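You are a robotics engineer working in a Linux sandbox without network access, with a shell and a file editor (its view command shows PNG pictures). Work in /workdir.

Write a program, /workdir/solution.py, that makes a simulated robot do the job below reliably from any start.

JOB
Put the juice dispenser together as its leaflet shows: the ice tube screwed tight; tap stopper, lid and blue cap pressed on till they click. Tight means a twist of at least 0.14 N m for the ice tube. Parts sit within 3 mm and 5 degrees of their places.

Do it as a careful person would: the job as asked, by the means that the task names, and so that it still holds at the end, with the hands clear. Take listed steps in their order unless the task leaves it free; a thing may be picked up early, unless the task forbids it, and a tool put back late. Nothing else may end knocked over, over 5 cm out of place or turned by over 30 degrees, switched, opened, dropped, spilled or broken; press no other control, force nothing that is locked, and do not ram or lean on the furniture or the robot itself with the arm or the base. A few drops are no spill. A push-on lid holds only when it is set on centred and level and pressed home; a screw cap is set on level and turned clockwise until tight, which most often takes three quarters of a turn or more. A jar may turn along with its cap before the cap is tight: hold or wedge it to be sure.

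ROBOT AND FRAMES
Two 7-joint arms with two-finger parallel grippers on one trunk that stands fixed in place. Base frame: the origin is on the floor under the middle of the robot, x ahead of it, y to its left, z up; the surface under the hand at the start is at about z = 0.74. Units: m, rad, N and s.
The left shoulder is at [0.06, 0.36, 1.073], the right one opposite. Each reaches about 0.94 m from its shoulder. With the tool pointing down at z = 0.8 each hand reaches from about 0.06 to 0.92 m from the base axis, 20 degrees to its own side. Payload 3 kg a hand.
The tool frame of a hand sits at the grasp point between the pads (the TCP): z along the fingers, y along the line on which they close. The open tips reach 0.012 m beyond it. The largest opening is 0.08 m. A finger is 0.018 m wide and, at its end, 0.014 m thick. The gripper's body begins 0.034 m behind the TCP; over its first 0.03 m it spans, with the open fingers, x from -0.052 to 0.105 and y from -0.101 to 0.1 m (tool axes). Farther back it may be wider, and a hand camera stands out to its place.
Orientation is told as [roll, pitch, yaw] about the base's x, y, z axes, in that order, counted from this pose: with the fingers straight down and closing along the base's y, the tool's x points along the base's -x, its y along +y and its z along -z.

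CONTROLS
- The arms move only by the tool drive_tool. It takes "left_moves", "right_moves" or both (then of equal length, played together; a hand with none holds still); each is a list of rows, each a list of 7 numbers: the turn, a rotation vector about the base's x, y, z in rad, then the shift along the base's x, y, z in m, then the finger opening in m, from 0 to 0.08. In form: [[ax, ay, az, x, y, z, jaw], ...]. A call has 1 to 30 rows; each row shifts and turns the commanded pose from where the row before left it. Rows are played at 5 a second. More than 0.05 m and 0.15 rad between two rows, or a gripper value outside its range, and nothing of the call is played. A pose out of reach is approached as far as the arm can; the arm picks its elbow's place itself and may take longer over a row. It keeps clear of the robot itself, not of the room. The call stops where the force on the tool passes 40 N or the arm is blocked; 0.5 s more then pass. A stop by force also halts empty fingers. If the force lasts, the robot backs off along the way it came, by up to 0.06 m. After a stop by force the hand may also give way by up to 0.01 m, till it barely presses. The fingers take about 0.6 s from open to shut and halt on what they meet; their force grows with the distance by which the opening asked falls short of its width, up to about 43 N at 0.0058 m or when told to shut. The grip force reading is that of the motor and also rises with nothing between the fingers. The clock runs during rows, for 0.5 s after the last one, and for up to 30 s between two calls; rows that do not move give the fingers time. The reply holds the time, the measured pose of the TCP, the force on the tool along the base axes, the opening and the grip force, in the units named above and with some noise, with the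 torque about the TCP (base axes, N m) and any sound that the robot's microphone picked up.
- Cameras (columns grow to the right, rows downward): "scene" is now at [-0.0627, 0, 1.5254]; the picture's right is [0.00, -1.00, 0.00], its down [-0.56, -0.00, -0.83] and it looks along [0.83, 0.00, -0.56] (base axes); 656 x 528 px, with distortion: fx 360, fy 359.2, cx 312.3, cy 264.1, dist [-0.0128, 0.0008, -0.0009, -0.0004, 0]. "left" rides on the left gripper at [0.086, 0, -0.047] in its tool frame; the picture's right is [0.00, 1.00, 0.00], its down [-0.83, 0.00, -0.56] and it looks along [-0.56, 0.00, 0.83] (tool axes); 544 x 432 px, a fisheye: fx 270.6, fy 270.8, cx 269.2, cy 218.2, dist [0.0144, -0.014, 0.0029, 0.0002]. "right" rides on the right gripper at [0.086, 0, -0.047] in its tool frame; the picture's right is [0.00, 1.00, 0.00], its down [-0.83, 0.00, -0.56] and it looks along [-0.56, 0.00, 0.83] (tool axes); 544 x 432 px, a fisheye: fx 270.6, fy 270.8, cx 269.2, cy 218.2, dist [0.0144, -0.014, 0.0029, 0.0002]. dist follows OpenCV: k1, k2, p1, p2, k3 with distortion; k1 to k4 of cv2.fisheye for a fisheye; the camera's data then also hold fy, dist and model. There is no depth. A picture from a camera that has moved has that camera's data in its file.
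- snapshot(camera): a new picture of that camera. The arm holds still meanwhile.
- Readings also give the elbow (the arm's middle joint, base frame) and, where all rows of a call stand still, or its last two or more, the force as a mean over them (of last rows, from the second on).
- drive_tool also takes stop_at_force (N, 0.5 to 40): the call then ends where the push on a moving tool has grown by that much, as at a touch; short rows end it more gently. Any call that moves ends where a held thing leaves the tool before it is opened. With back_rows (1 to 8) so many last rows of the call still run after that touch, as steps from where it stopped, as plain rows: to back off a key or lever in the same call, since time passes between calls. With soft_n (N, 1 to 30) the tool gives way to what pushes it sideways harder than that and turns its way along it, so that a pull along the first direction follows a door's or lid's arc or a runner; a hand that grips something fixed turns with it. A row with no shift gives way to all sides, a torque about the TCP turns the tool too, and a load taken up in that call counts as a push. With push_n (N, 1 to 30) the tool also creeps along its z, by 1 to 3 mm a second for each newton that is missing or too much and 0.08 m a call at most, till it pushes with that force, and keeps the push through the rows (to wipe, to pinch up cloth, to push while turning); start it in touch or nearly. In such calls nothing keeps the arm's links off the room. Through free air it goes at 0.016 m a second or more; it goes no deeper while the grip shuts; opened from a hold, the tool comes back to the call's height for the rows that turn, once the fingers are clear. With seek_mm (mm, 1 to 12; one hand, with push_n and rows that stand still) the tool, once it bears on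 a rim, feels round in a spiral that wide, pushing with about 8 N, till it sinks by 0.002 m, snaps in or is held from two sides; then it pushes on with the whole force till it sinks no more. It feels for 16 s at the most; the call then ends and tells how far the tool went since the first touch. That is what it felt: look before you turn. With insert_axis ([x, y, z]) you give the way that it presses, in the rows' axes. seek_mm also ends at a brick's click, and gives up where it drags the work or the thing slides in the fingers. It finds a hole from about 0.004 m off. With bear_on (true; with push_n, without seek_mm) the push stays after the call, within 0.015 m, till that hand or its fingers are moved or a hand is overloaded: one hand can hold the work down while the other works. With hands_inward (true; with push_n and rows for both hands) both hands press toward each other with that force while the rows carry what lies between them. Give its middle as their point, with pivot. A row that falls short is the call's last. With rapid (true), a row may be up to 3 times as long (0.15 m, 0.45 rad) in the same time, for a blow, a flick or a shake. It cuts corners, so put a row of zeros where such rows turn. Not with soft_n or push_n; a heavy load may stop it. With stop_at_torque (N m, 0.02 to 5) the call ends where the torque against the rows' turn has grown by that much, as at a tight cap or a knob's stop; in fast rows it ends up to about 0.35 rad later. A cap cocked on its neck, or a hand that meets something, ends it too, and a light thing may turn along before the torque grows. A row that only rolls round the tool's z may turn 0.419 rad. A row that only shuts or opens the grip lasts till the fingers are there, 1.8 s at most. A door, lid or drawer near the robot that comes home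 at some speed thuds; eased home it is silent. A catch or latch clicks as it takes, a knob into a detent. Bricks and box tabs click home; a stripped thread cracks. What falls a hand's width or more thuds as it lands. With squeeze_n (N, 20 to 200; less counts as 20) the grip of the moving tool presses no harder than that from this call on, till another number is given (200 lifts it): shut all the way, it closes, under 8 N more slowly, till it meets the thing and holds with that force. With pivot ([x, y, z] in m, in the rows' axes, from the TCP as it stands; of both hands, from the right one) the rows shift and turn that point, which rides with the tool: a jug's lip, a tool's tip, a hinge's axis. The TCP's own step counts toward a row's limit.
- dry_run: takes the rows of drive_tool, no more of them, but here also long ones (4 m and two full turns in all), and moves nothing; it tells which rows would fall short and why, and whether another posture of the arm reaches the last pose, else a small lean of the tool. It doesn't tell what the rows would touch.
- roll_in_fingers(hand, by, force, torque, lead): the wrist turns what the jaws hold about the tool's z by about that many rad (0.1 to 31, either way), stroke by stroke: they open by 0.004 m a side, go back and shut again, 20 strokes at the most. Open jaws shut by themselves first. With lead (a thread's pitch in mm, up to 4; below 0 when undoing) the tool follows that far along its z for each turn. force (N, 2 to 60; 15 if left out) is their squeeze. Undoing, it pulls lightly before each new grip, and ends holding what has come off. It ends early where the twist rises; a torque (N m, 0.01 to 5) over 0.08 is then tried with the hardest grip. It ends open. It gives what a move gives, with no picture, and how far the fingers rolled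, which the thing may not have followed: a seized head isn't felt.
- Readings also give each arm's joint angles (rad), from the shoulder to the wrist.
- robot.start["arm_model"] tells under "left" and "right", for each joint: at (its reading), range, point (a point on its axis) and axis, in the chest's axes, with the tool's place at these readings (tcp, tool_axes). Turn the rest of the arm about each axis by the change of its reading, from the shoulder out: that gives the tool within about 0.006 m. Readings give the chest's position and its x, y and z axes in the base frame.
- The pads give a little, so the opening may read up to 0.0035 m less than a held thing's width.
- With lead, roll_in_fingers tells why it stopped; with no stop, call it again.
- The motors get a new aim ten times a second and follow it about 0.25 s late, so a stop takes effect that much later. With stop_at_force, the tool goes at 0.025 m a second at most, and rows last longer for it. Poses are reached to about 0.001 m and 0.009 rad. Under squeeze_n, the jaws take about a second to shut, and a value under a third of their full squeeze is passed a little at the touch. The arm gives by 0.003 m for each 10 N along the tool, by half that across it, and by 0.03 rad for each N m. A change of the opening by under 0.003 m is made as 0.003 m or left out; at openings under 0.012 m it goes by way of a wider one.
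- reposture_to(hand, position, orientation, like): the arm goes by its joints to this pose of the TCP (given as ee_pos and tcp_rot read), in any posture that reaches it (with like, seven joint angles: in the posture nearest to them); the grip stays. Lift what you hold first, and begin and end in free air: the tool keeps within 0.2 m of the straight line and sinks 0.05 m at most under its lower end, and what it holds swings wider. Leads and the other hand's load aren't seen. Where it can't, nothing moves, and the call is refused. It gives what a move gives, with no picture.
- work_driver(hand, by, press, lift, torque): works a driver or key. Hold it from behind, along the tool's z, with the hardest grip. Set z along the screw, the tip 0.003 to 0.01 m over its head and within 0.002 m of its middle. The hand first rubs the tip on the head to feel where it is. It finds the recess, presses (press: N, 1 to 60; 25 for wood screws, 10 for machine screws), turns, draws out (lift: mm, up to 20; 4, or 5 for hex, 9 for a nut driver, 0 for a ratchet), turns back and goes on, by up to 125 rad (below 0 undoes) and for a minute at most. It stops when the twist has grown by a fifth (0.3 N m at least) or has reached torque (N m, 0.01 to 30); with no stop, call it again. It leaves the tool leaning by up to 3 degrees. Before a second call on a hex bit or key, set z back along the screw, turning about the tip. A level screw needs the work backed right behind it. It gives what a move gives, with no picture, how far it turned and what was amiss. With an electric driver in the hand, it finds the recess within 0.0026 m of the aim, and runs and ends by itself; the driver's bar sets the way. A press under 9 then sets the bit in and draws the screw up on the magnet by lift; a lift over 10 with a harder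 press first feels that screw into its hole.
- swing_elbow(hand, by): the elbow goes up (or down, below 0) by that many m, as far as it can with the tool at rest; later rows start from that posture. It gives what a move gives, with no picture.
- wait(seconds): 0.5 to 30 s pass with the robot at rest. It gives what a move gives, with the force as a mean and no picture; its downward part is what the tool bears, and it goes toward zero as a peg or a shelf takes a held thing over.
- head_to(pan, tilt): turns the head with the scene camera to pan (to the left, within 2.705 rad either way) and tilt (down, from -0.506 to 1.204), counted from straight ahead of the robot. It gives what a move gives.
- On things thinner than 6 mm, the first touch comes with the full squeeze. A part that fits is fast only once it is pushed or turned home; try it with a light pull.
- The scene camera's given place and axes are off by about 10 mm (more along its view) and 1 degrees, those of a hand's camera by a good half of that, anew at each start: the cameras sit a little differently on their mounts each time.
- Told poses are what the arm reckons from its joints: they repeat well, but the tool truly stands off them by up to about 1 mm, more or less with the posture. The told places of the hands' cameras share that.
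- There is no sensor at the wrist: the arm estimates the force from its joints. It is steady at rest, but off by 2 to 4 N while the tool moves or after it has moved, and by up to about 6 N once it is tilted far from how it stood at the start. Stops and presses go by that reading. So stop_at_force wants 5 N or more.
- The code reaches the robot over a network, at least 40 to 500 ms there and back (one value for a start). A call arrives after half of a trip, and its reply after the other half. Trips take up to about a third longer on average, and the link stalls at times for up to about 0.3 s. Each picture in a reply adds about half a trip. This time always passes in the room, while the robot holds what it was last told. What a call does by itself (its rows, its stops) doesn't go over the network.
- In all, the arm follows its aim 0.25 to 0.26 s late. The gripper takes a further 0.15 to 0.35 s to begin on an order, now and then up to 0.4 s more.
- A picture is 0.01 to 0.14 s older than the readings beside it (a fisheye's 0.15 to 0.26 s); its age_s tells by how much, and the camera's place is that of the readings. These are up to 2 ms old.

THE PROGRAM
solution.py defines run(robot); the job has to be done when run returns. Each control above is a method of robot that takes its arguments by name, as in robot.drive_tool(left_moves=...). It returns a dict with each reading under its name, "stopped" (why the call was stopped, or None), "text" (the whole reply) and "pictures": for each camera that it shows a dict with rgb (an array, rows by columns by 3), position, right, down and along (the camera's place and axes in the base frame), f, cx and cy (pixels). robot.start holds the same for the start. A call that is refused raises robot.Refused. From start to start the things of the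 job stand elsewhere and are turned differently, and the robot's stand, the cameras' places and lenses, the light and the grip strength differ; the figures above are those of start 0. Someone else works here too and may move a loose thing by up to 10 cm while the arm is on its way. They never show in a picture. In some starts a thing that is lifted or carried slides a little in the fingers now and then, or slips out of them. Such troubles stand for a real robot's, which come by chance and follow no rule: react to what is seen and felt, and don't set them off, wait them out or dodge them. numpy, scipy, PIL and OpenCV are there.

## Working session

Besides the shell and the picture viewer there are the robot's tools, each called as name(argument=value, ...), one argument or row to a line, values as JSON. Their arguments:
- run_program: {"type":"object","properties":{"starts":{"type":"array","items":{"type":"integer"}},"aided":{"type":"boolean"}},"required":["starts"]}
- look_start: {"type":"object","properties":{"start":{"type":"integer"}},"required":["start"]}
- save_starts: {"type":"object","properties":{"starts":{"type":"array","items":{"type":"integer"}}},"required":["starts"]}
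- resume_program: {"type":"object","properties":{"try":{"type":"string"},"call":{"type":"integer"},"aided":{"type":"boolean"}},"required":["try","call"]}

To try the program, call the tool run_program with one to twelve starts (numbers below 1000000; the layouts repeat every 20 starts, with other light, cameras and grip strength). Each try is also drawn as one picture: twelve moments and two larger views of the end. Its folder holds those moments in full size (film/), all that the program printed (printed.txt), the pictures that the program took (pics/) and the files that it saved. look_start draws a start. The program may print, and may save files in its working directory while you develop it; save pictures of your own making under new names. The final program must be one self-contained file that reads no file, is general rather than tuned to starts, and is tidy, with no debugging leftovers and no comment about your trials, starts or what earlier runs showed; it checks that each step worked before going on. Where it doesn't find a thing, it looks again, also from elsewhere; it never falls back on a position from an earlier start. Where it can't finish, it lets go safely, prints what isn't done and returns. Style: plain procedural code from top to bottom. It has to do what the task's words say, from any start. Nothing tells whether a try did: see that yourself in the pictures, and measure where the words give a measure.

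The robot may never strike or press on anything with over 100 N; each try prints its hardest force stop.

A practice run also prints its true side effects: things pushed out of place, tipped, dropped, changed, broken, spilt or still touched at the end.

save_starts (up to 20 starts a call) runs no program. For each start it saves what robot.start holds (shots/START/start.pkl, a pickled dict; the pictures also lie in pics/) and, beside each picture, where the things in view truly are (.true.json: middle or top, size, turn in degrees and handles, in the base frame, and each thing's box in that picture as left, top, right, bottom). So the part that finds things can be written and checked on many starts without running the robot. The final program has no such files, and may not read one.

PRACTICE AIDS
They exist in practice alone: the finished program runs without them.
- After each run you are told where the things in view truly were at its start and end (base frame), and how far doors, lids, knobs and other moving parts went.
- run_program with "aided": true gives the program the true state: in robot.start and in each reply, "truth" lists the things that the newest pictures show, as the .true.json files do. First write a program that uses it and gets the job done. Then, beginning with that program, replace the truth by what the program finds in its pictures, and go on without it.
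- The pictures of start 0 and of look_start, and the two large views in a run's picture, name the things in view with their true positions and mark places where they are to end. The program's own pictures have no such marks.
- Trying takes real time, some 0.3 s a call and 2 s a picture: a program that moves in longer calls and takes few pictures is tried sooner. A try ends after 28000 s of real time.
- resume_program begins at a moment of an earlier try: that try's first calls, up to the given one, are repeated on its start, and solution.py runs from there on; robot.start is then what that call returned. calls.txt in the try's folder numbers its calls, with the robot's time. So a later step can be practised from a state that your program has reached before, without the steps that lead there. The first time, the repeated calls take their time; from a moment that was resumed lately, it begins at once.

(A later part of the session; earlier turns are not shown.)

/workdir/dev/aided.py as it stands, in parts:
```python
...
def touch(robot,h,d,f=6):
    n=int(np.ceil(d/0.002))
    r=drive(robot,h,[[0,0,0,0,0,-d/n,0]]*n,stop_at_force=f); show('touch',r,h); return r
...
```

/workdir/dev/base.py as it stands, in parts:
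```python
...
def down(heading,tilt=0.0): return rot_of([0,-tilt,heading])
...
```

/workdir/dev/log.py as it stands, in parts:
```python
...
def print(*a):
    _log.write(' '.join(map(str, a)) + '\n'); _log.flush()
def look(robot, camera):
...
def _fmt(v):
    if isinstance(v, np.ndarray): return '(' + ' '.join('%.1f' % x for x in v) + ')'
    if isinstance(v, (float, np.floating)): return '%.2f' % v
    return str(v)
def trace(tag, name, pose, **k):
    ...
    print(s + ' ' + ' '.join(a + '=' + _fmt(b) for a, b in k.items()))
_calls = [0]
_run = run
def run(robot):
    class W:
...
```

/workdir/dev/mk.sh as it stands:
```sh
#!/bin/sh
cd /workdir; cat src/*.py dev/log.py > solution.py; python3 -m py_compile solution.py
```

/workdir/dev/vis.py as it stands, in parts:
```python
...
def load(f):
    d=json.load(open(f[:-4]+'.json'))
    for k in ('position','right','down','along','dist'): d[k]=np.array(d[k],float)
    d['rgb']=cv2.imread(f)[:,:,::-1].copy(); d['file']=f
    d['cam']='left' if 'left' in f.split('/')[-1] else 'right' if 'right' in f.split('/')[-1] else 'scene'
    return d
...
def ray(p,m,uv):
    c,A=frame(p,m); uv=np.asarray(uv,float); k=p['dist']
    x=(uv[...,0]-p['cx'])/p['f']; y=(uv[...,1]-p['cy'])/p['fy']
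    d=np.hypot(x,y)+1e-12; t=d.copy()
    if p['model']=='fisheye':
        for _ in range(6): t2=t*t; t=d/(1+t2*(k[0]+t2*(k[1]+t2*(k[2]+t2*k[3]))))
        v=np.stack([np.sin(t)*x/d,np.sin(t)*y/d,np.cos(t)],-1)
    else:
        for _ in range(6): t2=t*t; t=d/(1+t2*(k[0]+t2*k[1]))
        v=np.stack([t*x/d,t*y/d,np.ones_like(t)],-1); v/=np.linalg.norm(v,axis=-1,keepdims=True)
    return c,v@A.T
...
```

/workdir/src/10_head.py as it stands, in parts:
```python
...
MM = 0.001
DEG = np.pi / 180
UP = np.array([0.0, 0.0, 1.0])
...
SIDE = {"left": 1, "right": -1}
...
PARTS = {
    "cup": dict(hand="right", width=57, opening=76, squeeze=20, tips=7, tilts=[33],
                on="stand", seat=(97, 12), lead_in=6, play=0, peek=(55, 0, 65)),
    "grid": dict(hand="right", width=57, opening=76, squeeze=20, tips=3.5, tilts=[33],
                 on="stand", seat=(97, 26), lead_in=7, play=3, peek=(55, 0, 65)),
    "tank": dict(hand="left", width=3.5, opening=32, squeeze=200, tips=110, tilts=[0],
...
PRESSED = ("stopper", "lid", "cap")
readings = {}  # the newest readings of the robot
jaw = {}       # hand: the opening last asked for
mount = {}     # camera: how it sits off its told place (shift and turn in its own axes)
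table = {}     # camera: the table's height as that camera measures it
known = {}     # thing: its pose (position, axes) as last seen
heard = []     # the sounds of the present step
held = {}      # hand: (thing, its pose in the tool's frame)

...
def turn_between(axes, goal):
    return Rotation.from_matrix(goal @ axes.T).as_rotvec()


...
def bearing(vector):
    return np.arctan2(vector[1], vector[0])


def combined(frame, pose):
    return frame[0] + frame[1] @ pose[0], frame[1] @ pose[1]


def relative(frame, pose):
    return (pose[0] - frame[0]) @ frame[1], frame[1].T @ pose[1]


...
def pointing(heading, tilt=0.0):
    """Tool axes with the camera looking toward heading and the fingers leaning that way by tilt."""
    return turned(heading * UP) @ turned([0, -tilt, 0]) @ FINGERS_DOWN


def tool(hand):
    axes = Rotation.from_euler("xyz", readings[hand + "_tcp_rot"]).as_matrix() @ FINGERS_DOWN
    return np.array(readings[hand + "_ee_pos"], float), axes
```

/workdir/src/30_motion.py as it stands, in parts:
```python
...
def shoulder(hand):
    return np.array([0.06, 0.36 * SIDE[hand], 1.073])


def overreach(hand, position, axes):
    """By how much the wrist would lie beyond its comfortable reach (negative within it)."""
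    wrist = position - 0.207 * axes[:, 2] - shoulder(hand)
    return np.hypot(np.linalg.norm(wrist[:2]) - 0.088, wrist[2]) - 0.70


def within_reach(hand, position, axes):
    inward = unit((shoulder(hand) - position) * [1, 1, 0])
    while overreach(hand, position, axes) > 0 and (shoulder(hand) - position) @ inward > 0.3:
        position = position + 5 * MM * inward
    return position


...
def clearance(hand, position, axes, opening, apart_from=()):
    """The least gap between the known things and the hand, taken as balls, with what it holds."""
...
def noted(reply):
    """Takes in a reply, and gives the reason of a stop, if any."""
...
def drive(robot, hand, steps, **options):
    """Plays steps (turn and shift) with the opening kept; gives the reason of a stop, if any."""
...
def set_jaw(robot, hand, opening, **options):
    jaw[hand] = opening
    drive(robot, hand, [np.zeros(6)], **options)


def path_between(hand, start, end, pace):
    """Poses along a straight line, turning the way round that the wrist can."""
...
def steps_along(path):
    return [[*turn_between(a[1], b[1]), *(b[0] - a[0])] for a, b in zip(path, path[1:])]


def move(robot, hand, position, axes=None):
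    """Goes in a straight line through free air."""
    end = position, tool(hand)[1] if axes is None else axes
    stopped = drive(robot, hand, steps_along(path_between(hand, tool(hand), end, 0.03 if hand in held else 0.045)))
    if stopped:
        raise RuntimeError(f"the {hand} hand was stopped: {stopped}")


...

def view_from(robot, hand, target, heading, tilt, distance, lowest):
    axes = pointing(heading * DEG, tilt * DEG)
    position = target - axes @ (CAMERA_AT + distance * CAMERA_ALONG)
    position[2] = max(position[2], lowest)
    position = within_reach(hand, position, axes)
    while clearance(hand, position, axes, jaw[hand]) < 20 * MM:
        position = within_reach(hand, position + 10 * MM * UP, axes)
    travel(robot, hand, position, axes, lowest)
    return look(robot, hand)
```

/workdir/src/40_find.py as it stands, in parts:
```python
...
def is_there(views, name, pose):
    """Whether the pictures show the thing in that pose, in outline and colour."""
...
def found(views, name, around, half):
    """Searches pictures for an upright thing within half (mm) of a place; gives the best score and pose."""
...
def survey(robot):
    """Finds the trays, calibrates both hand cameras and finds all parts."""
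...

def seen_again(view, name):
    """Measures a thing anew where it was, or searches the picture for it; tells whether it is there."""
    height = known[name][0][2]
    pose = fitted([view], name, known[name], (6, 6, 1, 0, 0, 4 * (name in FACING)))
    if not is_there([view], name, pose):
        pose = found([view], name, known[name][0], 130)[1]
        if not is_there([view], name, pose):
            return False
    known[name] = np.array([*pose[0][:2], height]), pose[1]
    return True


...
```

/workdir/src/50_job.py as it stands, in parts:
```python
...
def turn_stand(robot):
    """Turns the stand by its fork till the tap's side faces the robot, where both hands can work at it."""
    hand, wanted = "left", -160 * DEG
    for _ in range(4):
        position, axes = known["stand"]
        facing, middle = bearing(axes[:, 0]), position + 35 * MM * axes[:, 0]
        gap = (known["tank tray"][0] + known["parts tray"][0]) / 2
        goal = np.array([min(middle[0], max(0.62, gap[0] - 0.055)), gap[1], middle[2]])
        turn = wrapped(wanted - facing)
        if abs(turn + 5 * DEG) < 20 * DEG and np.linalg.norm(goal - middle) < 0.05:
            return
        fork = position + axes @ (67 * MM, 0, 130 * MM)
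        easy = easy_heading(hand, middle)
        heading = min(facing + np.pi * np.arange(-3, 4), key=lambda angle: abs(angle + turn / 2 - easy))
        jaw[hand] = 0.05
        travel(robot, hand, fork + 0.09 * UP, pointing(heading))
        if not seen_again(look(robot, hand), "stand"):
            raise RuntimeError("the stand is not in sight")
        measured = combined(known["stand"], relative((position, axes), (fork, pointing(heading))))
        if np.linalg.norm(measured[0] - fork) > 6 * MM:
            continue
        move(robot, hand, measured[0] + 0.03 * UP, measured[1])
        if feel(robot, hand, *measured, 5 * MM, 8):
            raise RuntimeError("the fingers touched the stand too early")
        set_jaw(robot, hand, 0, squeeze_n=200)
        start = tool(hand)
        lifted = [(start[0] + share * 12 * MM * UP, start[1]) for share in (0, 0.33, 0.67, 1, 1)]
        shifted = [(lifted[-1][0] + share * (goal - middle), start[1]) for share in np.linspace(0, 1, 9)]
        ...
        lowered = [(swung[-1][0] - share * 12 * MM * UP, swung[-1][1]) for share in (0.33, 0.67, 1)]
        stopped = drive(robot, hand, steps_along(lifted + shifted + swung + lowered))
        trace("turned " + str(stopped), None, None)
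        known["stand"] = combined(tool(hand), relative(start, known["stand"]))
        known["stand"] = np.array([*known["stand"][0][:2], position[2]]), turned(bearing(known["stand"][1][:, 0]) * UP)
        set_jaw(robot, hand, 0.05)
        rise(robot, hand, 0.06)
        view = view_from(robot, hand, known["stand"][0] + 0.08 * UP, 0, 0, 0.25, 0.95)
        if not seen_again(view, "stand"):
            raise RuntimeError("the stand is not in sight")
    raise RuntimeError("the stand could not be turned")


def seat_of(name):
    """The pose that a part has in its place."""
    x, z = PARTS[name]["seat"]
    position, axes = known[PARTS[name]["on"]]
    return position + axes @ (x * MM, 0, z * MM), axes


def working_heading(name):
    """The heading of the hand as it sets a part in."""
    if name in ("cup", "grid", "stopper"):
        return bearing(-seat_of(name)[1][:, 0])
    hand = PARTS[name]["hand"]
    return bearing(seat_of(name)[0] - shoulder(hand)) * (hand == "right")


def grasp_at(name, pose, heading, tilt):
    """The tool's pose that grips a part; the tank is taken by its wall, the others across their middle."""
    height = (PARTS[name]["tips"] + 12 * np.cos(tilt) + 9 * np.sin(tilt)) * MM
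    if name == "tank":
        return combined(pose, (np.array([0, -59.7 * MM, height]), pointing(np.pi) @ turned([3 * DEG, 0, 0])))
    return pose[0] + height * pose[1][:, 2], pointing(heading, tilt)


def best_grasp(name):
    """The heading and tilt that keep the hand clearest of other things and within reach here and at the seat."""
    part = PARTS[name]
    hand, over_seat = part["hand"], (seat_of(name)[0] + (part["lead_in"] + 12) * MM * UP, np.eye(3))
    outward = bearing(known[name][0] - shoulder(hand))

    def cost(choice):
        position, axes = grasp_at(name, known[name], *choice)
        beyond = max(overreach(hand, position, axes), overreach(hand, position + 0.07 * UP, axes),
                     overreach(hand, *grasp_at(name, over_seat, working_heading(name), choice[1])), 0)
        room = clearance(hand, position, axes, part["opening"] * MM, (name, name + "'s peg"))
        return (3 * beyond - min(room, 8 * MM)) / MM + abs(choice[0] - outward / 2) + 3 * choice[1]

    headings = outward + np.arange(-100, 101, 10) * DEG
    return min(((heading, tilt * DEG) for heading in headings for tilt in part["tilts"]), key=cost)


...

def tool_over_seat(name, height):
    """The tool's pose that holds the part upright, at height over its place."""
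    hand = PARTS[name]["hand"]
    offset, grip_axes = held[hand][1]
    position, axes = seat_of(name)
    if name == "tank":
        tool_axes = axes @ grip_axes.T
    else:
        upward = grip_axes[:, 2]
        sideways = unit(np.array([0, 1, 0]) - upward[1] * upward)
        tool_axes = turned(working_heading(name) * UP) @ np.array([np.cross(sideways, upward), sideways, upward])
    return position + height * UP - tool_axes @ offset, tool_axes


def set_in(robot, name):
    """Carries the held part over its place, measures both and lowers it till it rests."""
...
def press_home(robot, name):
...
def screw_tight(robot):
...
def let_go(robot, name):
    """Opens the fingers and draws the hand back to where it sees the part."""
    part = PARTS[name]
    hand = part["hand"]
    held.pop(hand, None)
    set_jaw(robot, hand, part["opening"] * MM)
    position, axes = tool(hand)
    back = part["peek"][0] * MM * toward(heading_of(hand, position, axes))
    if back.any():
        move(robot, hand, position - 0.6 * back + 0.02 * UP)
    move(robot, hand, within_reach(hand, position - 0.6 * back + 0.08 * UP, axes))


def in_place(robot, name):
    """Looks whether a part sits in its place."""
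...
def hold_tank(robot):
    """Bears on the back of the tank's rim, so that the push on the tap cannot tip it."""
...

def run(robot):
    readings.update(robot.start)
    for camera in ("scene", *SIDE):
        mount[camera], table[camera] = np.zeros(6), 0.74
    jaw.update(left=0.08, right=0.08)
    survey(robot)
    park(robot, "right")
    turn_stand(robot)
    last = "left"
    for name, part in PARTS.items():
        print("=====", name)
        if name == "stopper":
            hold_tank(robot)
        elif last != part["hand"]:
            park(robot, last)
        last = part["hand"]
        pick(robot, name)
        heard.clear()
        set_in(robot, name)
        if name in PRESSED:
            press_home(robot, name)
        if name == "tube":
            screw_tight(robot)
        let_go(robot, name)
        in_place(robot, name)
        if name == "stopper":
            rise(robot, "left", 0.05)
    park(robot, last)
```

View /workdir/dev/a.png

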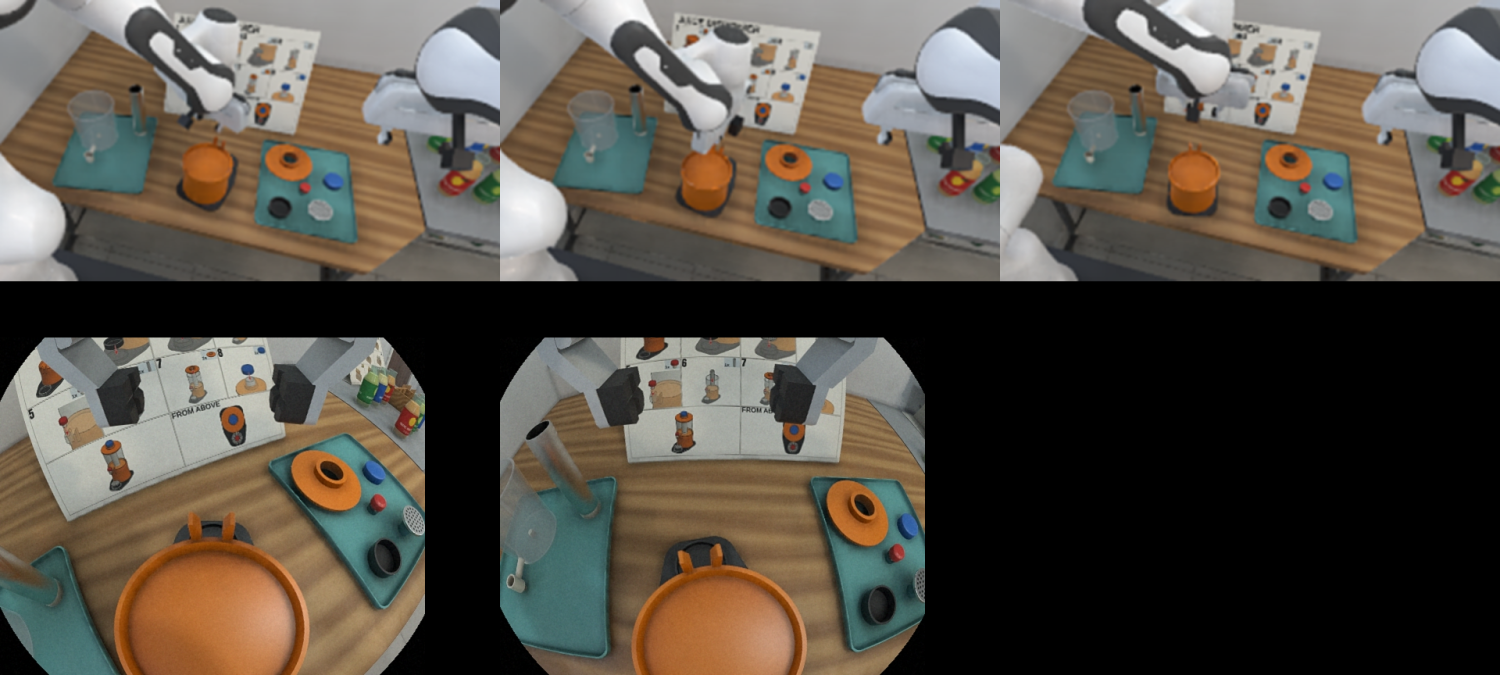

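```bash
cd /workdir; python3 - <<'EOF'
s=open('dev/log.py').read()
s=s.replace("""                odd = [""","""                if 'clock' in r and n != 'wait':
                    h = k.get('hand') or ('left' if 'left_moves' in k else 'right')
                    _cl.write('%d %s %s t=%.1f %s rot%s open %.1f grip %.0f F%s M%s q%s %s\\n' % (_calls[0], n[:5], h[0], r['clock'], _fmt(np.array(r[h + '_ee_pos']) / MM), _fmt(np.degrees(r[h + '_tcp_rot'])), r[h + '_opening'] / MM, r[h + '_grip_force'], _fmt(np.array(r[h + '_wrist_force'])), np.round(r[h + '_moment'], 2), np.round(r[h + '_joint angles'], 2), {a: b for a, b in k.items() if 'moves' not in a and a != 'hand'})); _cl.flush()
                odd = [""")
s=s.replace("_calls = [0]\n","_calls = [0]\n_cl = open('moves.txt', 'w')\n")
open('dev/log.py','w').write(s)
import pickle,glob
st=pickle.load(open(sorted(glob.glob('shots/*/start.pkl'))[0],'rb'))
for h in ('left','right'):
    m=st['arm_model'][h]; print(h, m if not isinstance(m,dict) else '')
    if isinstance(m,dict):
        for k,v in m.items():
            if isinstance(v,list) and isinstance(v[0],dict):
                for j in v: print('  ',j)
            else: print('  ',k,v)
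print([k for k in st])
EOF
```

```text
left 
   at [0.24906, 0.00349, 0.0932, 2.19039, -0.00035, 0.94632, 0.34121]
   range [[-2.86234, 2.86234], [-1.72788, 1.72788], [-2.86234, 2.86234], [0.10472, 3.03687], [-2.86234, 2.86234], [-0.57596, 3.12414], [-3.64774, 2.07694]]
   point [[0.06, 0.36, 0.0], [0.06, 0.36, 0.0], [0.061, 0.3597, 0.316], [0.1388, 0.332, 0.3157], [0.4779, 0.2112, 0.1587], [0.4779, 0.2112, 0.1587], [0.5609, 0.1815, 0.0518]]
   axis [[0.0, 0.0, -1.0], [0.2465, 0.9691, 0.0], [-0.0033, 0.0008, -1.0], [0.3357, 0.942, -0.0003], [-0.765, 0.2728, 0.5834], [0.3359, 0.9419, 0.0], [-0.0015, 0.0005, 1.0]]
   slides [False, False, False, False, False, False, False]
   tcp [0.5611, 0.1815, -0.0482]
   tool_axes [[-1.0, 0.0014, -0.0015], [0.0014, 1.0, -0.0005], [0.0015, -0.0005, -1.0]]
right 
   at [0.1412, 0.13422, 0.08552, 1.76749, -0.01222, 1.24058, 0.22881]
   range [[-2.86234, 2.86234], [-1.72788, 1.72788], [-2.86234, 2.86234], [0.10472, 3.03687], [-2.86234, 2.86234], [-0.57596, 3.12414], [-3.64774, 2.07694]]
   point [[0.06, -0.36, 0.0], [0.06, -0.36, 0.0], [0.1019, -0.354, 0.3132], [0.1815, -0.3356, 0.3022], [0.5615, -0.2477, 0.2556], [0.5615, -0.2477, 0.2556], [0.6472, -0.2276, 0.1486]]
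   axis [[0.0, 0.0, 1.0], [-0.1408, 0.99, 0.0], [0.1325, 0.0188, 0.991], [-0.2241, 0.9745, 0.0114], [0.921, 0.2156, -0.3244], [-0.228, 0.9737, -0.0001], [-0.0001, -0.0001, -1.0]]
   slides [False, False, False, False, False, False, False]
   tcp [0.6471, -0.2276, 0.0486]
   tool_axes [[-1.0, -0.0011, 0.0001], [-0.0011, 1.0, -0.0001], [-0.0001, -0.0001, -1.0]]
['stopped', 'text', 'clock', 'left_ee_pos', 'left_tcp_rot', 'left_wrist_force', 'left_moment', 'left_opening', 'left_grip_force', 'left_joint angles', 'left_elbow', 'right_ee_pos', 'right_tcp_rot', 'right_wrist_force', 'right_moment', 'right_opening', 'right_grip_force', 'right_joint angles', 'right_elbow', 'chest position', 'chest axes', 'head pan, tilt', 'pictures', 'arm_model']
```

```bash
cd /workdir; sh dev/mk.sh
```

```text
(no output)
```

run_program(
  starts=[1,3],
  aided=true,
)

```text
start 1: the program ran to its end; ended at 127 s after 81 calls; force stops 0; side effects: none; picture: runs/017_start1/film.png
truly, at the start (base frame, m): dispenser stand middle [0.493, 0.116, 0.808], turned 63.0 degrees; drip cup middle [0.406, -0.119, 0.754], turned -89.0 degrees; drip grid middle [0.41, -0.214, 0.773], turned -89.0 degrees; dispenser tank middle [0.497, 0.427, 0.811], turned -81.0 degrees; tap stopper middle [0.477, -0.177, 0.759], turned -89.0 degrees; ice tube middle [0.578, 0.318, 0.828], turned -81.0 degrees; dispenser lid middle [0.564, -0.132, 0.759], turned -89.0 degrees; ice tube cap middle [0.529, -0.256, 0.753], turned -89.0 degrees; dispenser leaflet middle [0.783, 0.066, 0.873], turned -89.0 degrees; dispenser parts tray middle [0.498, -0.181, 0.754], turned -89.0 degrees; ripe mango bottle middle [0.585, -0.56, 0.814], turned -40.0 degrees; dispenser tank tray middle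 [0.482, 0.384, 0.747], turned -81.0 degrees; green mango bottle middle [0.745, -0.56, 0.814], turned 10.0 degrees; green mango bottle middle [0.585, -0.645, 0.814], turned -15.0 degrees
truly, at the end (base frame, m): dispenser stand middle [0.49, 0.102, 0.808], turned -68.0 degrees; drip cup middle [0.434, 0.079, 0.762], turned -42.0 degrees; drip grid middle [0.41, -0.214, 0.773], turned -89.0 degrees; dispenser tank middle [0.497, 0.427, 0.811], turned -81.0 degrees; tap stopper middle [0.477, -0.177, 0.759], turned -89.0 degrees; ice tube middle [0.578, 0.318, 0.828], turned -81.0 degrees; dispenser lid middle [0.564, -0.132, 0.759], turned -89.0 degrees; ice tube cap middle [0.529, -0.256, 0.753], turned -89.0 degrees; dispenser parts tray middle [0.498, -0.181, 0.754], turned -89.0 degrees; dispenser tank tray middle [0.482, 0.384, 0.747], turned -81.0 degrees; ripe mango bottle middle [0.585, -0.56, 0.814], turned -40.0 degrees
Traceback (most recent call last):
RuntimeError: the fingers did not close on the grid

start 3: the program ran to its end; ended at 137 s after 79 calls; force stops 0; side effects: none; picture: runs/017_start3/film.png
truly, at the start (base frame, m): dispenser stand middle [0.58, 0.116, 0.808], turned -90.0 degrees; drip cup middle [0.447, -0.052, 0.754], turned -85.0 degrees; drip grid middle [0.457, -0.146, 0.773], turned -85.0 degrees; dispenser tank middle [0.552, 0.469, 0.811], turned -88.0 degrees; tap stopper middle [0.522, -0.106, 0.759], turned -85.0 degrees; ice tube middle [0.618, 0.351, 0.828], turned -88.0 degrees; dispenser lid middle [0.606, -0.055, 0.759], turned -85.0 degrees; ice tube cap middle [0.579, -0.181, 0.753], turned -85.0 degrees; dispenser parts tray middle [0.542, -0.109, 0.754], turned -85.0 degrees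; dispenser tank tray middle [0.531, 0.428, 0.747], turned -88.0 degrees; dispenser leaflet middle [0.849, 0.141, 0.873], turned -81.0 degrees
truly, at the end (base frame, m): dispenser stand middle [0.575, 0.155, 0.808], turned -70.0 degrees; drip cup middle [0.518, 0.135, 0.762], turned -44.0 degrees; drip grid middle [0.457, -0.146, 0.773], turned -85.0 degrees; dispenser tank middle [0.552, 0.469, 0.811], turned -88.0 degrees; tap stopper middle [0.522, -0.106, 0.759], turned -85.0 degrees; ice tube middle [0.618, 0.351, 0.828], turned -88.0 degrees; dispenser lid middle [0.606, -0.055, 0.759], turned -85.0 degrees; ice tube cap middle [0.579, -0.181, 0.753], turned -85.0 degrees; dispenser parts tray middle [0.542, -0.109, 0.754], turned -85.0 degrees; dispenser tank tray middle [0.531, 0.428, 0.747], turned -88.0 degrees; ripe mango bottle middle [0.635, -0.51, 0.814], turned -40.0 degrees
Traceback (most recent call last):
RuntimeError: the fingers did not close on the grid
```

```bash
cd /workdir; sed -E 's/ M\[[^]]*\]//; s/ +/ /g' runs/017_start1/moves.txt | awk '$3=="r" || NR>18' | cut -c1-190; grep "<call" runs/017_start1/trace.txt | cut -c1-250
```

```text
3 drive r t=5.2 (359.7 -419.5 1099.9) rot(0.1 -0.2 0.0) open 80.0 grip 0 F(0.0 0.6 -0.6) q[-0.08 -0.82 -0.1 2.71 -0.08 1.25 -0.13] {}
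26 drive r t=38.8 (474.9 -139.0 920.7) rot(-0.2 -0.2 -44.9) open 80.0 grip 0 F(0.1 0.7 0.1) q[-0.02 0.02 0.51 2.48 -0.02 0.64 1.29] {}
29 drive r t=42.7 (424.7 -177.6 866.6) rot(0.3 -25.1 -0.2) open 80.0 grip 0 F(0.2 0.7 -0.6) q[-0.12 0.04 0.43 2.7 -1.65 0.14 1.93] {}
32 drive r t=44.7 (425.0 -177.4 900.4) rot(0.2 -24.9 -0.2) open 80.0 grip 0 F(1.3 -0.1 -0.4) q[-0.09 -0.12 0.42 2.8 -1.2 0.1 1.52] {}
33 drive r t=47.9 (516.8 -174.5 929.1) rot(-0.1 19.8 44.7) open 80.0 grip 0 F(0.2 0.9 0.4) q[ 0.37 0.21 0.05 2.15 -0.14 1.12 -0.27] {}
36 drive r t=51.9 (519.8 -203.1 899.8) rot(-0.1 0.1 100.7) open 80.0 grip 0 F(0.8 2.0 -0.3) q[ 0.23 0.1 0.1 2.44 -0.02 0.59 -1.41] {}
39 drive r t=61.4 (360.9 -260.4 1100.5) rot(-0.2 0.0 -0.2) open 80.0 grip 0 F(1.2 1.0 -0.5) q[ 0.07 -0.79 0.21 2.68 0.16 1.25 0.18] {}
43 drive l t=66.5 (521.3 101.5 899.9) rot(0.0 -0.1 -27.4) open 49.9 grip 0 F(0.1 0.4 -1.1) q[-0.21 0.27 0.71 2.29 -0.29 0.66 0.24] {}
44 drive l t=68.3 (521.1 101.8 869.6) rot(-0.1 -0.1 -27.4) open 49.9 grip 0 F(0.9 -0.3 -1.7) q[-0.17 0.35 0.66 2.29 -0.37 0.61 0.29] {'stop_at_force': 8}
45 drive l t=70.0 (521.4 101.1 869.8) rot(0.0 -0.1 -27.3) open 29.0 grip 40 F(2.1 -1.2 -1.0) q[-0.16 0.35 0.65 2.29 -0.37 0.61 0.3 ] {'squeeze_n': 200}
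46 drive l t=76.5 (480.9 70.9 880.6) rot(-0.1 -0.3 -108.4) open 29.1 grip 40 F(-1.8 -0.1 -6.9) q[-0.4 0.38 0.97 2.34 -0.51 0.65 -0.93] {}
47 drive l t=79.7 (460.1 90.2 871.9) rot(-0.1 0.1 -159.9) open 29.1 grip 40 F(-9.4 -0.3 5.6) q[-0.61 0.44 1.15 2.42 -0.69 0.65 -1.71] {}
48 drive l t=81.3 (460.4 90.0 872.1) rot(-0.2 0.1 -159.9) open 50.1 grip 0 F(0.1 -0.5 -1.5) q[-0.61 0.44 1.15 2.42 -0.69 0.66 -1.71] {}
49 drive l t=82.3 (461.7 92.0 930.4) rot(-0.1 0.2 -159.9) open 50.1 grip 0 F(1.1 -0.1 -1.1) q[-0.89 0.33 1.47 2.42 -0.5 0.75 -1.84] {}
50 drive l t=83.1 (461.6 91.1 949.9) rot(-0.2 0.1 -159.9) open 50.1 grip 0 F(1.4 -0.7 -0.8) q[-1. 0.33 1.59 2.41 -0.48 0.8 -1.86] {}
51 drive l t=88.0 (470.8 113.0 980.9) rot(0.3 -0.3 0.0) open 50.1 grip 0 F(0.1 -1.4 -1.4) q[-1.56 0.16 2.11 2.41 -0.19 0.82 0.68] {}
54 drive l t=92.5 (360.1 463.6 1100.5) rot(0.0 0.1 -0.1) open 50.1 grip 0 F(0.8 -0.4 -1.3) q[-2.42 1.16 2.36 2.62 -0.71 1.55 0.36] {}
55 drive r t=94.9 (406.3 -118.2 836.5) rot(0.1 -33.0 -25.3) open 76.0 grip 0 F(0.7 0.4 0.5) q[-1.02 -0.61 1.92 2.77 -0.03 0.05 1.46] {}
58 drive r t=97.0 (406.4 -117.7 800.8) rot(0.0 -33.2 -24.9) open 76.0 grip 0 F(1.1 -1.7 1.3) q[-1.18 -0.69 2.1 2.74 -0.01 -0.04 1.5 ] {}
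59 drive r t=98.9 (407.0 -118.5 767.2) rot(0.0 -33.1 -24.9) open 76.0 grip 0 F(0.8 0.9 0.9) q[-1.3 -0.77 2.23 2.7 0. -0.11 1.54] {'stop_at_force': 8}
60 drive r t=100.7 (407.0 -118.4 767.3) rot(0.0 -33.1 -24.8) open 57.0 grip 19 F(0.8 0.9 1.0) q[-1.3 -0.77 2.23 2.7 0. -0.11 1.54] {'squeeze_n': 20}
61 drive r t=101.7 (406.4 -118.5 801.3) rot(0.0 -33.1 -24.8) open 57.0 grip 19 F(0.6 -0.3 -0.5) q[-1.18 -0.68 2.1 2.74 -0. -0.04 1.49] {}
62 drive r t=103.7 (381.2 58.5 840.9) rot(0.3 -33.3 21.2) open 57.0 grip 19 F(0.5 -1.4 -0.6) q[-1.23 -0.59 2.2 2.54 -0.31 -0.22 1.1 ] {}
65 drive r t=106.0 (404.3 67.9 789.9) rot(-0.1 -34.1 21.5) open 57.0 grip 19 F(-1.0 -0.9 0.0) q[-1.4 -0.76 2.34 2.43 -0.29 -0.32 1.14] {}
66 drive r t=107.2 (434.3 78.8 792.6) rot(-0.2 -34.5 21.1) open 57.0 grip 18 F(-2.2 -0.3 -1.2) q[-1.49 -0.77 2.37 2.34 -0.32 -0.28 1.13] {}
69 drive r t=109.3 (434.5 78.7 783.7) rot(0.0 -33.6 21.0) open 57.0 grip 19 F(-1.1 -1.3 0.8) q[-1.52 -0.78 2.4 2.33 -0.33 -0.28 1.13] {}
70 drive r t=111.3 (434.2 79.1 775.2) rot(-0.3 -33.5 21.7) open 57.0 grip 20 F(-0.4 -0.8 1.0) q[-1.53 -0.8 2.41 2.32 -0.33 -0.29 1.13] {'stop_at_force': 6}
71 drive r t=112.3 (434.2 79.1 775.1) rot(-0.3 -33.5 21.7) open 76.0 grip 0 F(-0.1 -0.7 0.4) q[-1.53 -0.8 2.41 2.32 -0.33 -0.29 1.13] {}
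72 drive r t=113.2 (403.9 67.4 795.5) rot(-0.3 -33.5 21.7) open 76.0 grip 0 F(0.4 0.3 -0.5) q[-1.4 -0.74 2.34 2.43 -0.3 -0.29 1.13] {}
73 drive r t=114.2 (403.3 66.0 854.4) rot(-0.4 -33.4 21.8) open 76.0 grip 0 F(-1.1 -1.1 -0.5) q[-1.3 -0.55 2.22 2.49 -0.33 -0.18 1.06] {}
76 drive r t=120.3 (409.4 -212.8 856.9) rot(-0.4 -32.5 12.5) open 76.0 grip 0 F(-0.6 -1.6 0.1) q[-1.58 -0.32 2.03 3.03 -0.19 -0.59 0.52] {}
79 drive r t=122.3 (409.5 -212.7 857.1) rot(-0.3 -32.5 12.4) open 76.0 grip 0 F(-0.1 -1.7 0.6) q[-1.57 -0.32 2.02 3.03 -0.19 -0.59 0.52] {}
80 drive r t=123.1 (409.3 -212.5 856.2) rot(-0.3 -32.1 12.5) open 76.0 grip 0 F(-0.2 -1.2 0.5) q[-1.72 -0.25 2.21 3.03 -0.03 -0.57 0.37] {'stop_at_force': 8}
81 drive r t=126.9 (409.4 -212.7 856.2) rot(-0.3 -32.1 12.5) open 0.0 grip 8 F(-0.2 -1.1 0.3) q[-1.72 -0.25 2.21 3.03 -0.03 -0.57 0.37] {'squeeze_n': 20}
    <call 70 drive_tool t=111.3: stopped in row 6 (right hand): the force on the tool changed by as much as was asked; the commanded pose now lies on the row's line, as far along as the tool got>
    <call 79 drive_tool t=122.3: right hand out of reach, approached as far as the arm can: row 1 (row 1: joint 4, 6 at its end (1 is at the shoulder); short by 0.035 m and 0.017 rad)>
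    <call 80 drive_tool t=123.1: right hand out of reach, approached as far as the arm can: row 1 (row 1: joint 4, 6 at its end (1 is at the shoulder); short by 0.004 m and 0.0 rad)>
```

```bash
cd /workdir; python3 - <<'EOF'
p='src/10_head.py'; s=open(p).read()
s=s.replace('''heard = []     # the sounds of the present step
''','''placed = []    # the parts that are in their places
heard = []     # the sounds of the present step
''')
open(p,'w').write(s)

p='src/30_motion.py'; s=open(p).read()
s=s.replace('''def overreach(hand, position, axes):
    """By how much the wrist would lie beyond its comfortable reach (negative within it)."""
    wrist = position - 0.207 * axes[:, 2] - shoulder(hand)
    return np.hypot(np.linalg.norm(wrist[:2]) - 0.088, wrist[2]) - 0.70
''','''def overreach(hand, position, axes):
    """By how much the wrist would lie beyond its comfortable reach (negative within it)."""
    wrist = position - 0.207 * axes[:, 2] - shoulder(hand)
    return np.hypot(np.linalg.norm(wrist[:2]) - 0.088, wrist[2]) - 0.70
''')
a=s.index('def move(robot'); b=s.index('def view_from')
s=s[:a]+'''def can_follow(robot, hand, poses):
    """Whether the arm, as it stands, reaches all these poses one after the other."""
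    rows = []
    for start, end in zip([tool(hand), *poses], poses):
        path = path_between(hand, start, end, 0.03)
        rows += steps_along([path[0], path[len(path) // 2], path[-1]])
    try:
        text = robot.dry_run(**{hand + "_moves": [[*map(float, row), 0.05] for row in rows]})["text"]
    except robot.Refused as refusal:
        text = str(refusal)
    trace("dry", None, None, text=text[:200])
    return "every row is in reach" in text


def check_arrival(hand, position, axes):
    if np.linalg.norm(tool(hand)[0] - position) > 5 * MM or np.linalg.norm(turn_between(tool(hand)[1], axes)) > 4 * DEG:
        raise RuntimeError(f"the {hand} hand fell short of its aim")


def move(robot, hand, position, axes):
    """Goes in a straight line through free air."""
    path = path_between(hand, tool(hand), (position, axes), 0.03 if hand in held else 0.045)
    stopped = drive(robot, hand, steps_along(path))
    if stopped:
        raise RuntimeError(f"the {hand} hand was stopped: {stopped}")
    check_arrival(hand, position, axes)


def feel(robot, hand, position, axes, pace, force):
    """Goes slowly in a straight line and tells whether it was stopped by a touch."""
    if drive(robot, hand, steps_along(path_between(hand, tool(hand), (position, axes), pace)), stop_at_force=force):
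        return True
    check_arrival(hand, position, axes)
    return False


def rise(robot, hand, by):
    position, axes = tool(hand)
    move(robot, hand, within_reach(hand, position + by * UP, axes), axes)


def route(hand, start, goal, lowest=0.0):
    """The corners of a way that rises till it is clear, goes across and comes down."""
    for height in np.arange(max(lowest, min(start[0][2], goal[0][2])), 1.25, 0.015):
        corners = [(within_reach(hand, np.array([*place[:2], height]), axes) if place[2] < height - 3 * MM else place,
                    axes) for place, axes in (start, goal)]
        if all(clearance(hand, *pose, jaw[hand]) > 12 * MM for pose in path_between(hand, *corners, 0.02)):
            break
    return corners[corners[0][0] is start[0]:] + [goal] * (corners[1][0] is not goal[0])


def travel(robot, hand, position, axes, lowest=0.0):
    for corner in route(hand, tool(hand), (position, axes), lowest):
        move(robot, hand, *corner)


def is_twisted(hand):
    """Whether the arm has wound itself up about its shoulder or its forearm."""
    return np.abs(readings[hand + "_joint angles"])[[0, 2, 4]].max() > 1.9


def park(robot, hand):
    """Takes a hand up and out of the way, and unwinds its arm there."""
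    tray = known.get("tank tray" if hand == "left" else "parts tray")
    sideways = tray[0][1] + 0.08 * SIDE[hand] if tray else 0.42 * SIDE[hand]
    position = np.array([0.4, sideways, 1.1])
    travel(robot, hand, position, pointing(0), 0 if tray else 1.06)
    if is_twisted(hand):
        try:
            noted(robot.reposture_to(hand=hand, position=list(position), orientation=[0, 0, 0],
                                     like=robot.start[hand + "_joint angles"]))
        except robot.Refused as refusal:
            print(f"The {hand} arm keeps its posture: {refusal}")


'''+s[b:]
open(p,'w').write(s)

p='src/40_find.py'; s=open(p).read()
s=s.replace('''    known[name] = np.array([*pose[0][:2], height]), pose[1]
    return True
''','''    note_place(name, (np.array([*pose[0][:2], height]), pose[1]))
    return True


def search(robot, hand, name):
    """Looks for a thing from above: around where it was, then over the rest of the work place."""
    trays = [known[tray][0] for tray in ("tank tray", "parts tray")]
    spots = sorted([*trays, (trays[0] + trays[1]) / 2], key=lambda spot: np.linalg.norm(spot - known[name][0]))
    height = known[name][0][2]
    for spot in (known[name][0], *spots):
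        for heading, tilt in ((0, -15), (-50 * SIDE[hand], -10)):
            view = view_from(robot, hand, np.array([*spot[:2], height + 0.05]), heading, tilt, 0.3, 1.0)
            pose = found([view], name, np.array([*spot[:2], height]), 200)[1]
            if is_there([view], name, pose):
                return note_place(name, (np.array([*pose[0][:2], height]), pose[1]))
    raise RuntimeError(f"the {name} is nowhere to be seen")
''')
s=s.replace('''def seen_again(view''','''def note_place(name, pose):
    """Keeps a thing's new pose; all that is built together with it has moved along."""
    built, old = ["stand", *placed], known[name]
    for other in built if name in built else [name]:
        known[other] = combined(pose, relative(old, known[other]))


def seen_again(view''')
open(p,'w').write(s)

p='src/50_job.py'; s=open(p).read()
s=s.replace('''        if not seen_again(look(robot, hand), "stand"):
            raise RuntimeError("the stand is not in sight")
        measured''','''        if not seen_again(look(robot, hand), "stand"):
            search(robot, hand, "stand")
            continue
        measured''')
s=s.replace('''        if not seen_again(view, "stand"):
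            raise RuntimeError("the stand is not in sight")
    raise''','''        if not seen_again(view, "stand"):
            search(robot, hand, "stand")
    raise''').replace("for _ in range(4):\n        position, axes = known[\"stand\"]","for _ in range(6):\n        position, axes = known[\"stand\"]")
a=s.index('def best_grasp'); b=s.index('def tool_over_seat')
s=s[:a]+'''def best_grasp(robot, name):
    """The heading and tilt that keep the hand clearest of other things and within reach here and at the seat."""
    part = PARTS[name]
    hand, over_seat = part["hand"], (seat_of(name)[0] + (part["lead_in"] + 12) * MM * UP, seat_of(name)[1])
    outward = bearing(known[name][0] - shoulder(hand))

    def stations(choice):
        position, axes = grasp_at(name, known[name], *choice)
        return (position + 0.07 * UP, axes), (position, axes), grasp_at(name, over_seat, working_heading(name), choice[1])

    def cost(choice):
        reach = [overreach(hand, *pose) / MM for pose in stations(choice)]
        room = clearance(hand, *stations(choice)[1], part["opening"] * MM, (name, name + "'s peg")) / MM
        cramped = max(-370 - min(reach), 0) / 30
        return 3 * max(*reach, 0) + cramped - min(room, 8) + abs(choice[0] - outward / 2) + 3 * choice[1]

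    headings = outward + np.arange(-100, 101, 10) * DEG
    choices = sorted(((heading, tilt * DEG) for heading in headings for tilt in part["tilts"]), key=cost)
    for choice in choices[:1 if name == "tank" else 8]:
        above, grasp, seat = stations(choice)
        if can_follow(robot, hand, [*route(hand, tool(hand), above), grasp, *route(hand, grasp, seat)]):
            return choice
    return choices[0]


def pick(robot, name):
    part = PARTS[name]
    hand = part["hand"]
    jaw[hand] = part["opening"] * MM
    for _ in range(4):
        how = best_grasp(robot, name)
        position, axes = grasp_at(name, known[name], *how)
        trace("grasp", None, None, how=np.array(how) / DEG, room=clearance(hand, position, axes, jaw[hand], (name, name + "'s peg")) / MM, reach=overreach(hand, position, axes) / MM)
        travel(robot, hand, position + 0.07 * UP, axes)
        if not seen_again(look(robot, hand), name):
            search(robot, hand, name)
            continue
        goal = grasp_at(name, known[name], *how)
        if np.linalg.norm(goal[0] - position) < 8 * MM:
            break
    else:
        raise RuntimeError(f"the {name} does not stay where it was seen")
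    move(robot, hand, goal[0] + 0.035 * UP, goal[1])
    if feel(robot, hand, *goal, 5 * MM, 8):
        raise RuntimeError(f"the hand touched something on its way to the {name}")
    grip = relative(tool(hand), known[name])
    set_jaw(robot, hand, 0, squeeze_n=part["squeeze"])
    trace("shut", None, None, opening=readings[hand + "_opening"] / MM, off=(tool(hand)[0] - goal[0]) / MM)
    held[hand] = name, grip
    if not holds(name):
        raise RuntimeError(f"the fingers did not close on the {name}")
    rise(robot, hand, 0.035)


def holds(name):
    hand = PARTS[name]["hand"]
    return hand in held and abs(readings[hand + "_opening"] / MM - PARTS[name]["width"]) < 2.5


'''+s[b:]
s=s.replace('''        move(robot, hand, position - 0.6 * back + 0.02 * UP)''','''        move(robot, hand, position - 0.6 * back + 0.02 * UP, axes)''')
a=s.index('def run(robot)')
s=s[:a]+'''def fit_part(robot, name):
    hand = PARTS[name]["hand"]
    if not holds(name):
        if is_twisted(hand):
            park(robot, hand)
        pick(robot, name)
    heard.clear()
    set_in(robot, name)
    if name in PRESSED:
        press_home(robot, name)
    if name == "tube":
        screw_tight(robot)
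    let_go(robot, name)
    if not in_place(robot, name):
        raise RuntimeError(f"the {name} is not seen in its place")
    placed.append(name)


def back_off(robot, name):
    hand = PARTS[name]["hand"]
    if not holds(name):
        held.pop(hand, None)
        set_jaw(robot, hand, PARTS[name]["opening"] * MM)
    drive(robot, hand, [[0, 0, 0, 0, 0, 0.01]] * 4)
    look(robot, hand)


def run(robot):
    readings.update(robot.start)
    for camera in ("scene", *SIDE):
        mount[camera], table[camera] = np.zeros(6), 0.74
    jaw.update(left=0.08, right=0.08)
    survey(robot)
    park(robot, "right")
    turn_stand(robot)
    last = "left"
    for name, part in PARTS.items():
        print("=====", name)
        if name == "stopper":
            hold_tank(robot)
        elif last != part["hand"]:
            park(robot, last)
        last = part["hand"]
        for attempt in range(3):
            try:
                fit_part(robot, name)
                break
            except RuntimeError as trouble:
                print(f"Trouble with the {name}: {trouble}")
                back_off(robot, name)
        else:
            return
        if name == "stopper":
            rise(robot, "left", 0.05)
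    park(robot, last)
    print("all done")
'''
open(p,'w').write(s)
s=open('dev/log.py').read()
s=s.replace("if 'clock' in r and n != 'wait':","if 'clock' in r and n not in ('wait', 'snapshot', 'dry_run'):")
open('dev/log.py','w').write(s)
EOF
sh dev/mk.sh
```

```text
(no output)
```

run_program(
  starts=[1,3],
  aided=true,
)

```text
start 1: the program ran to its end; ended at 149 s after 88 calls; force stops 0; side effects: none; picture: runs/018_start1/film.png
truly, at the start (base frame, m): dispenser stand middle [0.493, 0.116, 0.808], turned 63.0 degrees; drip cup middle [0.406, -0.119, 0.754], turned -89.0 degrees; drip grid middle [0.41, -0.214, 0.773], turned -89.0 degrees; dispenser tank middle [0.497, 0.427, 0.811], turned -81.0 degrees; tap stopper middle [0.477, -0.177, 0.759], turned -89.0 degrees; ice tube middle [0.578, 0.318, 0.828], turned -81.0 degrees; dispenser lid middle [0.564, -0.132, 0.759], turned -89.0 degrees; ice tube cap middle [0.529, -0.256, 0.753], turned -89.0 degrees; dispenser leaflet middle [0.783, 0.066, 0.873], turned -89.0 degrees; dispenser parts tray middle [0.498, -0.181, 0.754], turned -89.0 degrees; ripe mango bottle middle [0.585, -0.56, 0.814], turned -40.0 degrees; dispenser tank tray middle [0.482, 0.384, 0.747], turned -81.0 degrees; green mango bottle middle [0.745, -0.56, 0.814], turned 10.0 degrees; green mango bottle middle [0.585, -0.645, 0.814], turned -15.0 degrees
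truly, at the end (base frame, m): dispenser stand middle [0.524, 0.102, 0.808], turned -62.0 degrees; drip cup middle [0.471, 0.073, 0.762], turned -15.0 degrees; drip grid middle [0.41, -0.214, 0.773], turned -89.0 degrees; dispenser tank middle [0.497, 0.427, 0.811], turned -81.0 degrees; tap stopper middle [0.477, -0.177, 0.759], turned -89.0 degrees; ice tube middle [0.578, 0.318, 0.828], turned -81.0 degrees; dispenser lid middle [0.564, -0.132, 0.759], turned -89.0 degrees; ice tube cap middle [0.529, -0.256, 0.753], turned -89.0 degrees; dispenser parts tray middle [0.498, -0.181, 0.754], turned -89.0 degrees; dispenser tank tray middle [0.482, 0.384, 0.747], turned -81.0 degrees; dispenser leaflet middle [0.783, 0.066, 0.873], turned -89.0 degrees
Traceback (most recent call last):
TypeError: move() missing 1 required positional argument: 'axes'

start 3: the program ran to its end; ended at 93 s after 47 calls; force stops 0; side effects: none; picture: runs/018_start3/film.png
truly, at the start (base frame, m): dispenser stand middle [0.58, 0.116, 0.808], turned -90.0 degrees; drip cup middle [0.447, -0.052, 0.754], turned -85.0 degrees; drip grid middle [0.457, -0.146, 0.773], turned -85.0 degrees; dispenser tank middle [0.552, 0.469, 0.811], turned -88.0 degrees; tap stopper middle [0.522, -0.106, 0.759], turned -85.0 degrees; ice tube middle [0.618, 0.351, 0.828], turned -88.0 degrees; dispenser lid middle [0.606, -0.055, 0.759], turned -85.0 degrees; ice tube cap middle [0.579, -0.181, 0.753], turned -85.0 degrees; dispenser parts tray middle [0.542, -0.109, 0.754], turned -85.0 degrees; dispenser tank tray middle [0.531, 0.428, 0.747], turned -88.0 degrees; dispenser leaflet middle [0.849, 0.141, 0.873], turned -81.0 degrees
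truly, at the end (base frame, m): dispenser stand middle [0.575, 0.154, 0.808], turned -70.0 degrees; drip cup middle [0.447, -0.052, 0.754], turned -85.0 degrees; drip grid middle [0.457, -0.146, 0.773], turned -85.0 degrees; dispenser tank middle [0.552, 0.469, 0.811], turned -88.0 degrees; tap stopper middle [0.522, -0.106, 0.759], turned -85.0 degrees; ice tube middle [0.618, 0.351, 0.828], turned -88.0 degrees; dispenser lid middle [0.606, -0.055, 0.759], turned -85.0 degrees; ice tube cap middle [0.579, -0.181, 0.753], turned -85.0 degrees; dispenser leaflet middle [0.849, 0.141, 0.873], turned -81.0 degrees; dispenser parts tray middle [0.542, -0.109, 0.754], turned -85.0 degrees; dispenser tank tray middle [0.531, 0.428, 0.747], turned -88.0 degrees
Traceback (most recent call last):
RuntimeError: the left hand fell short of its aim
```

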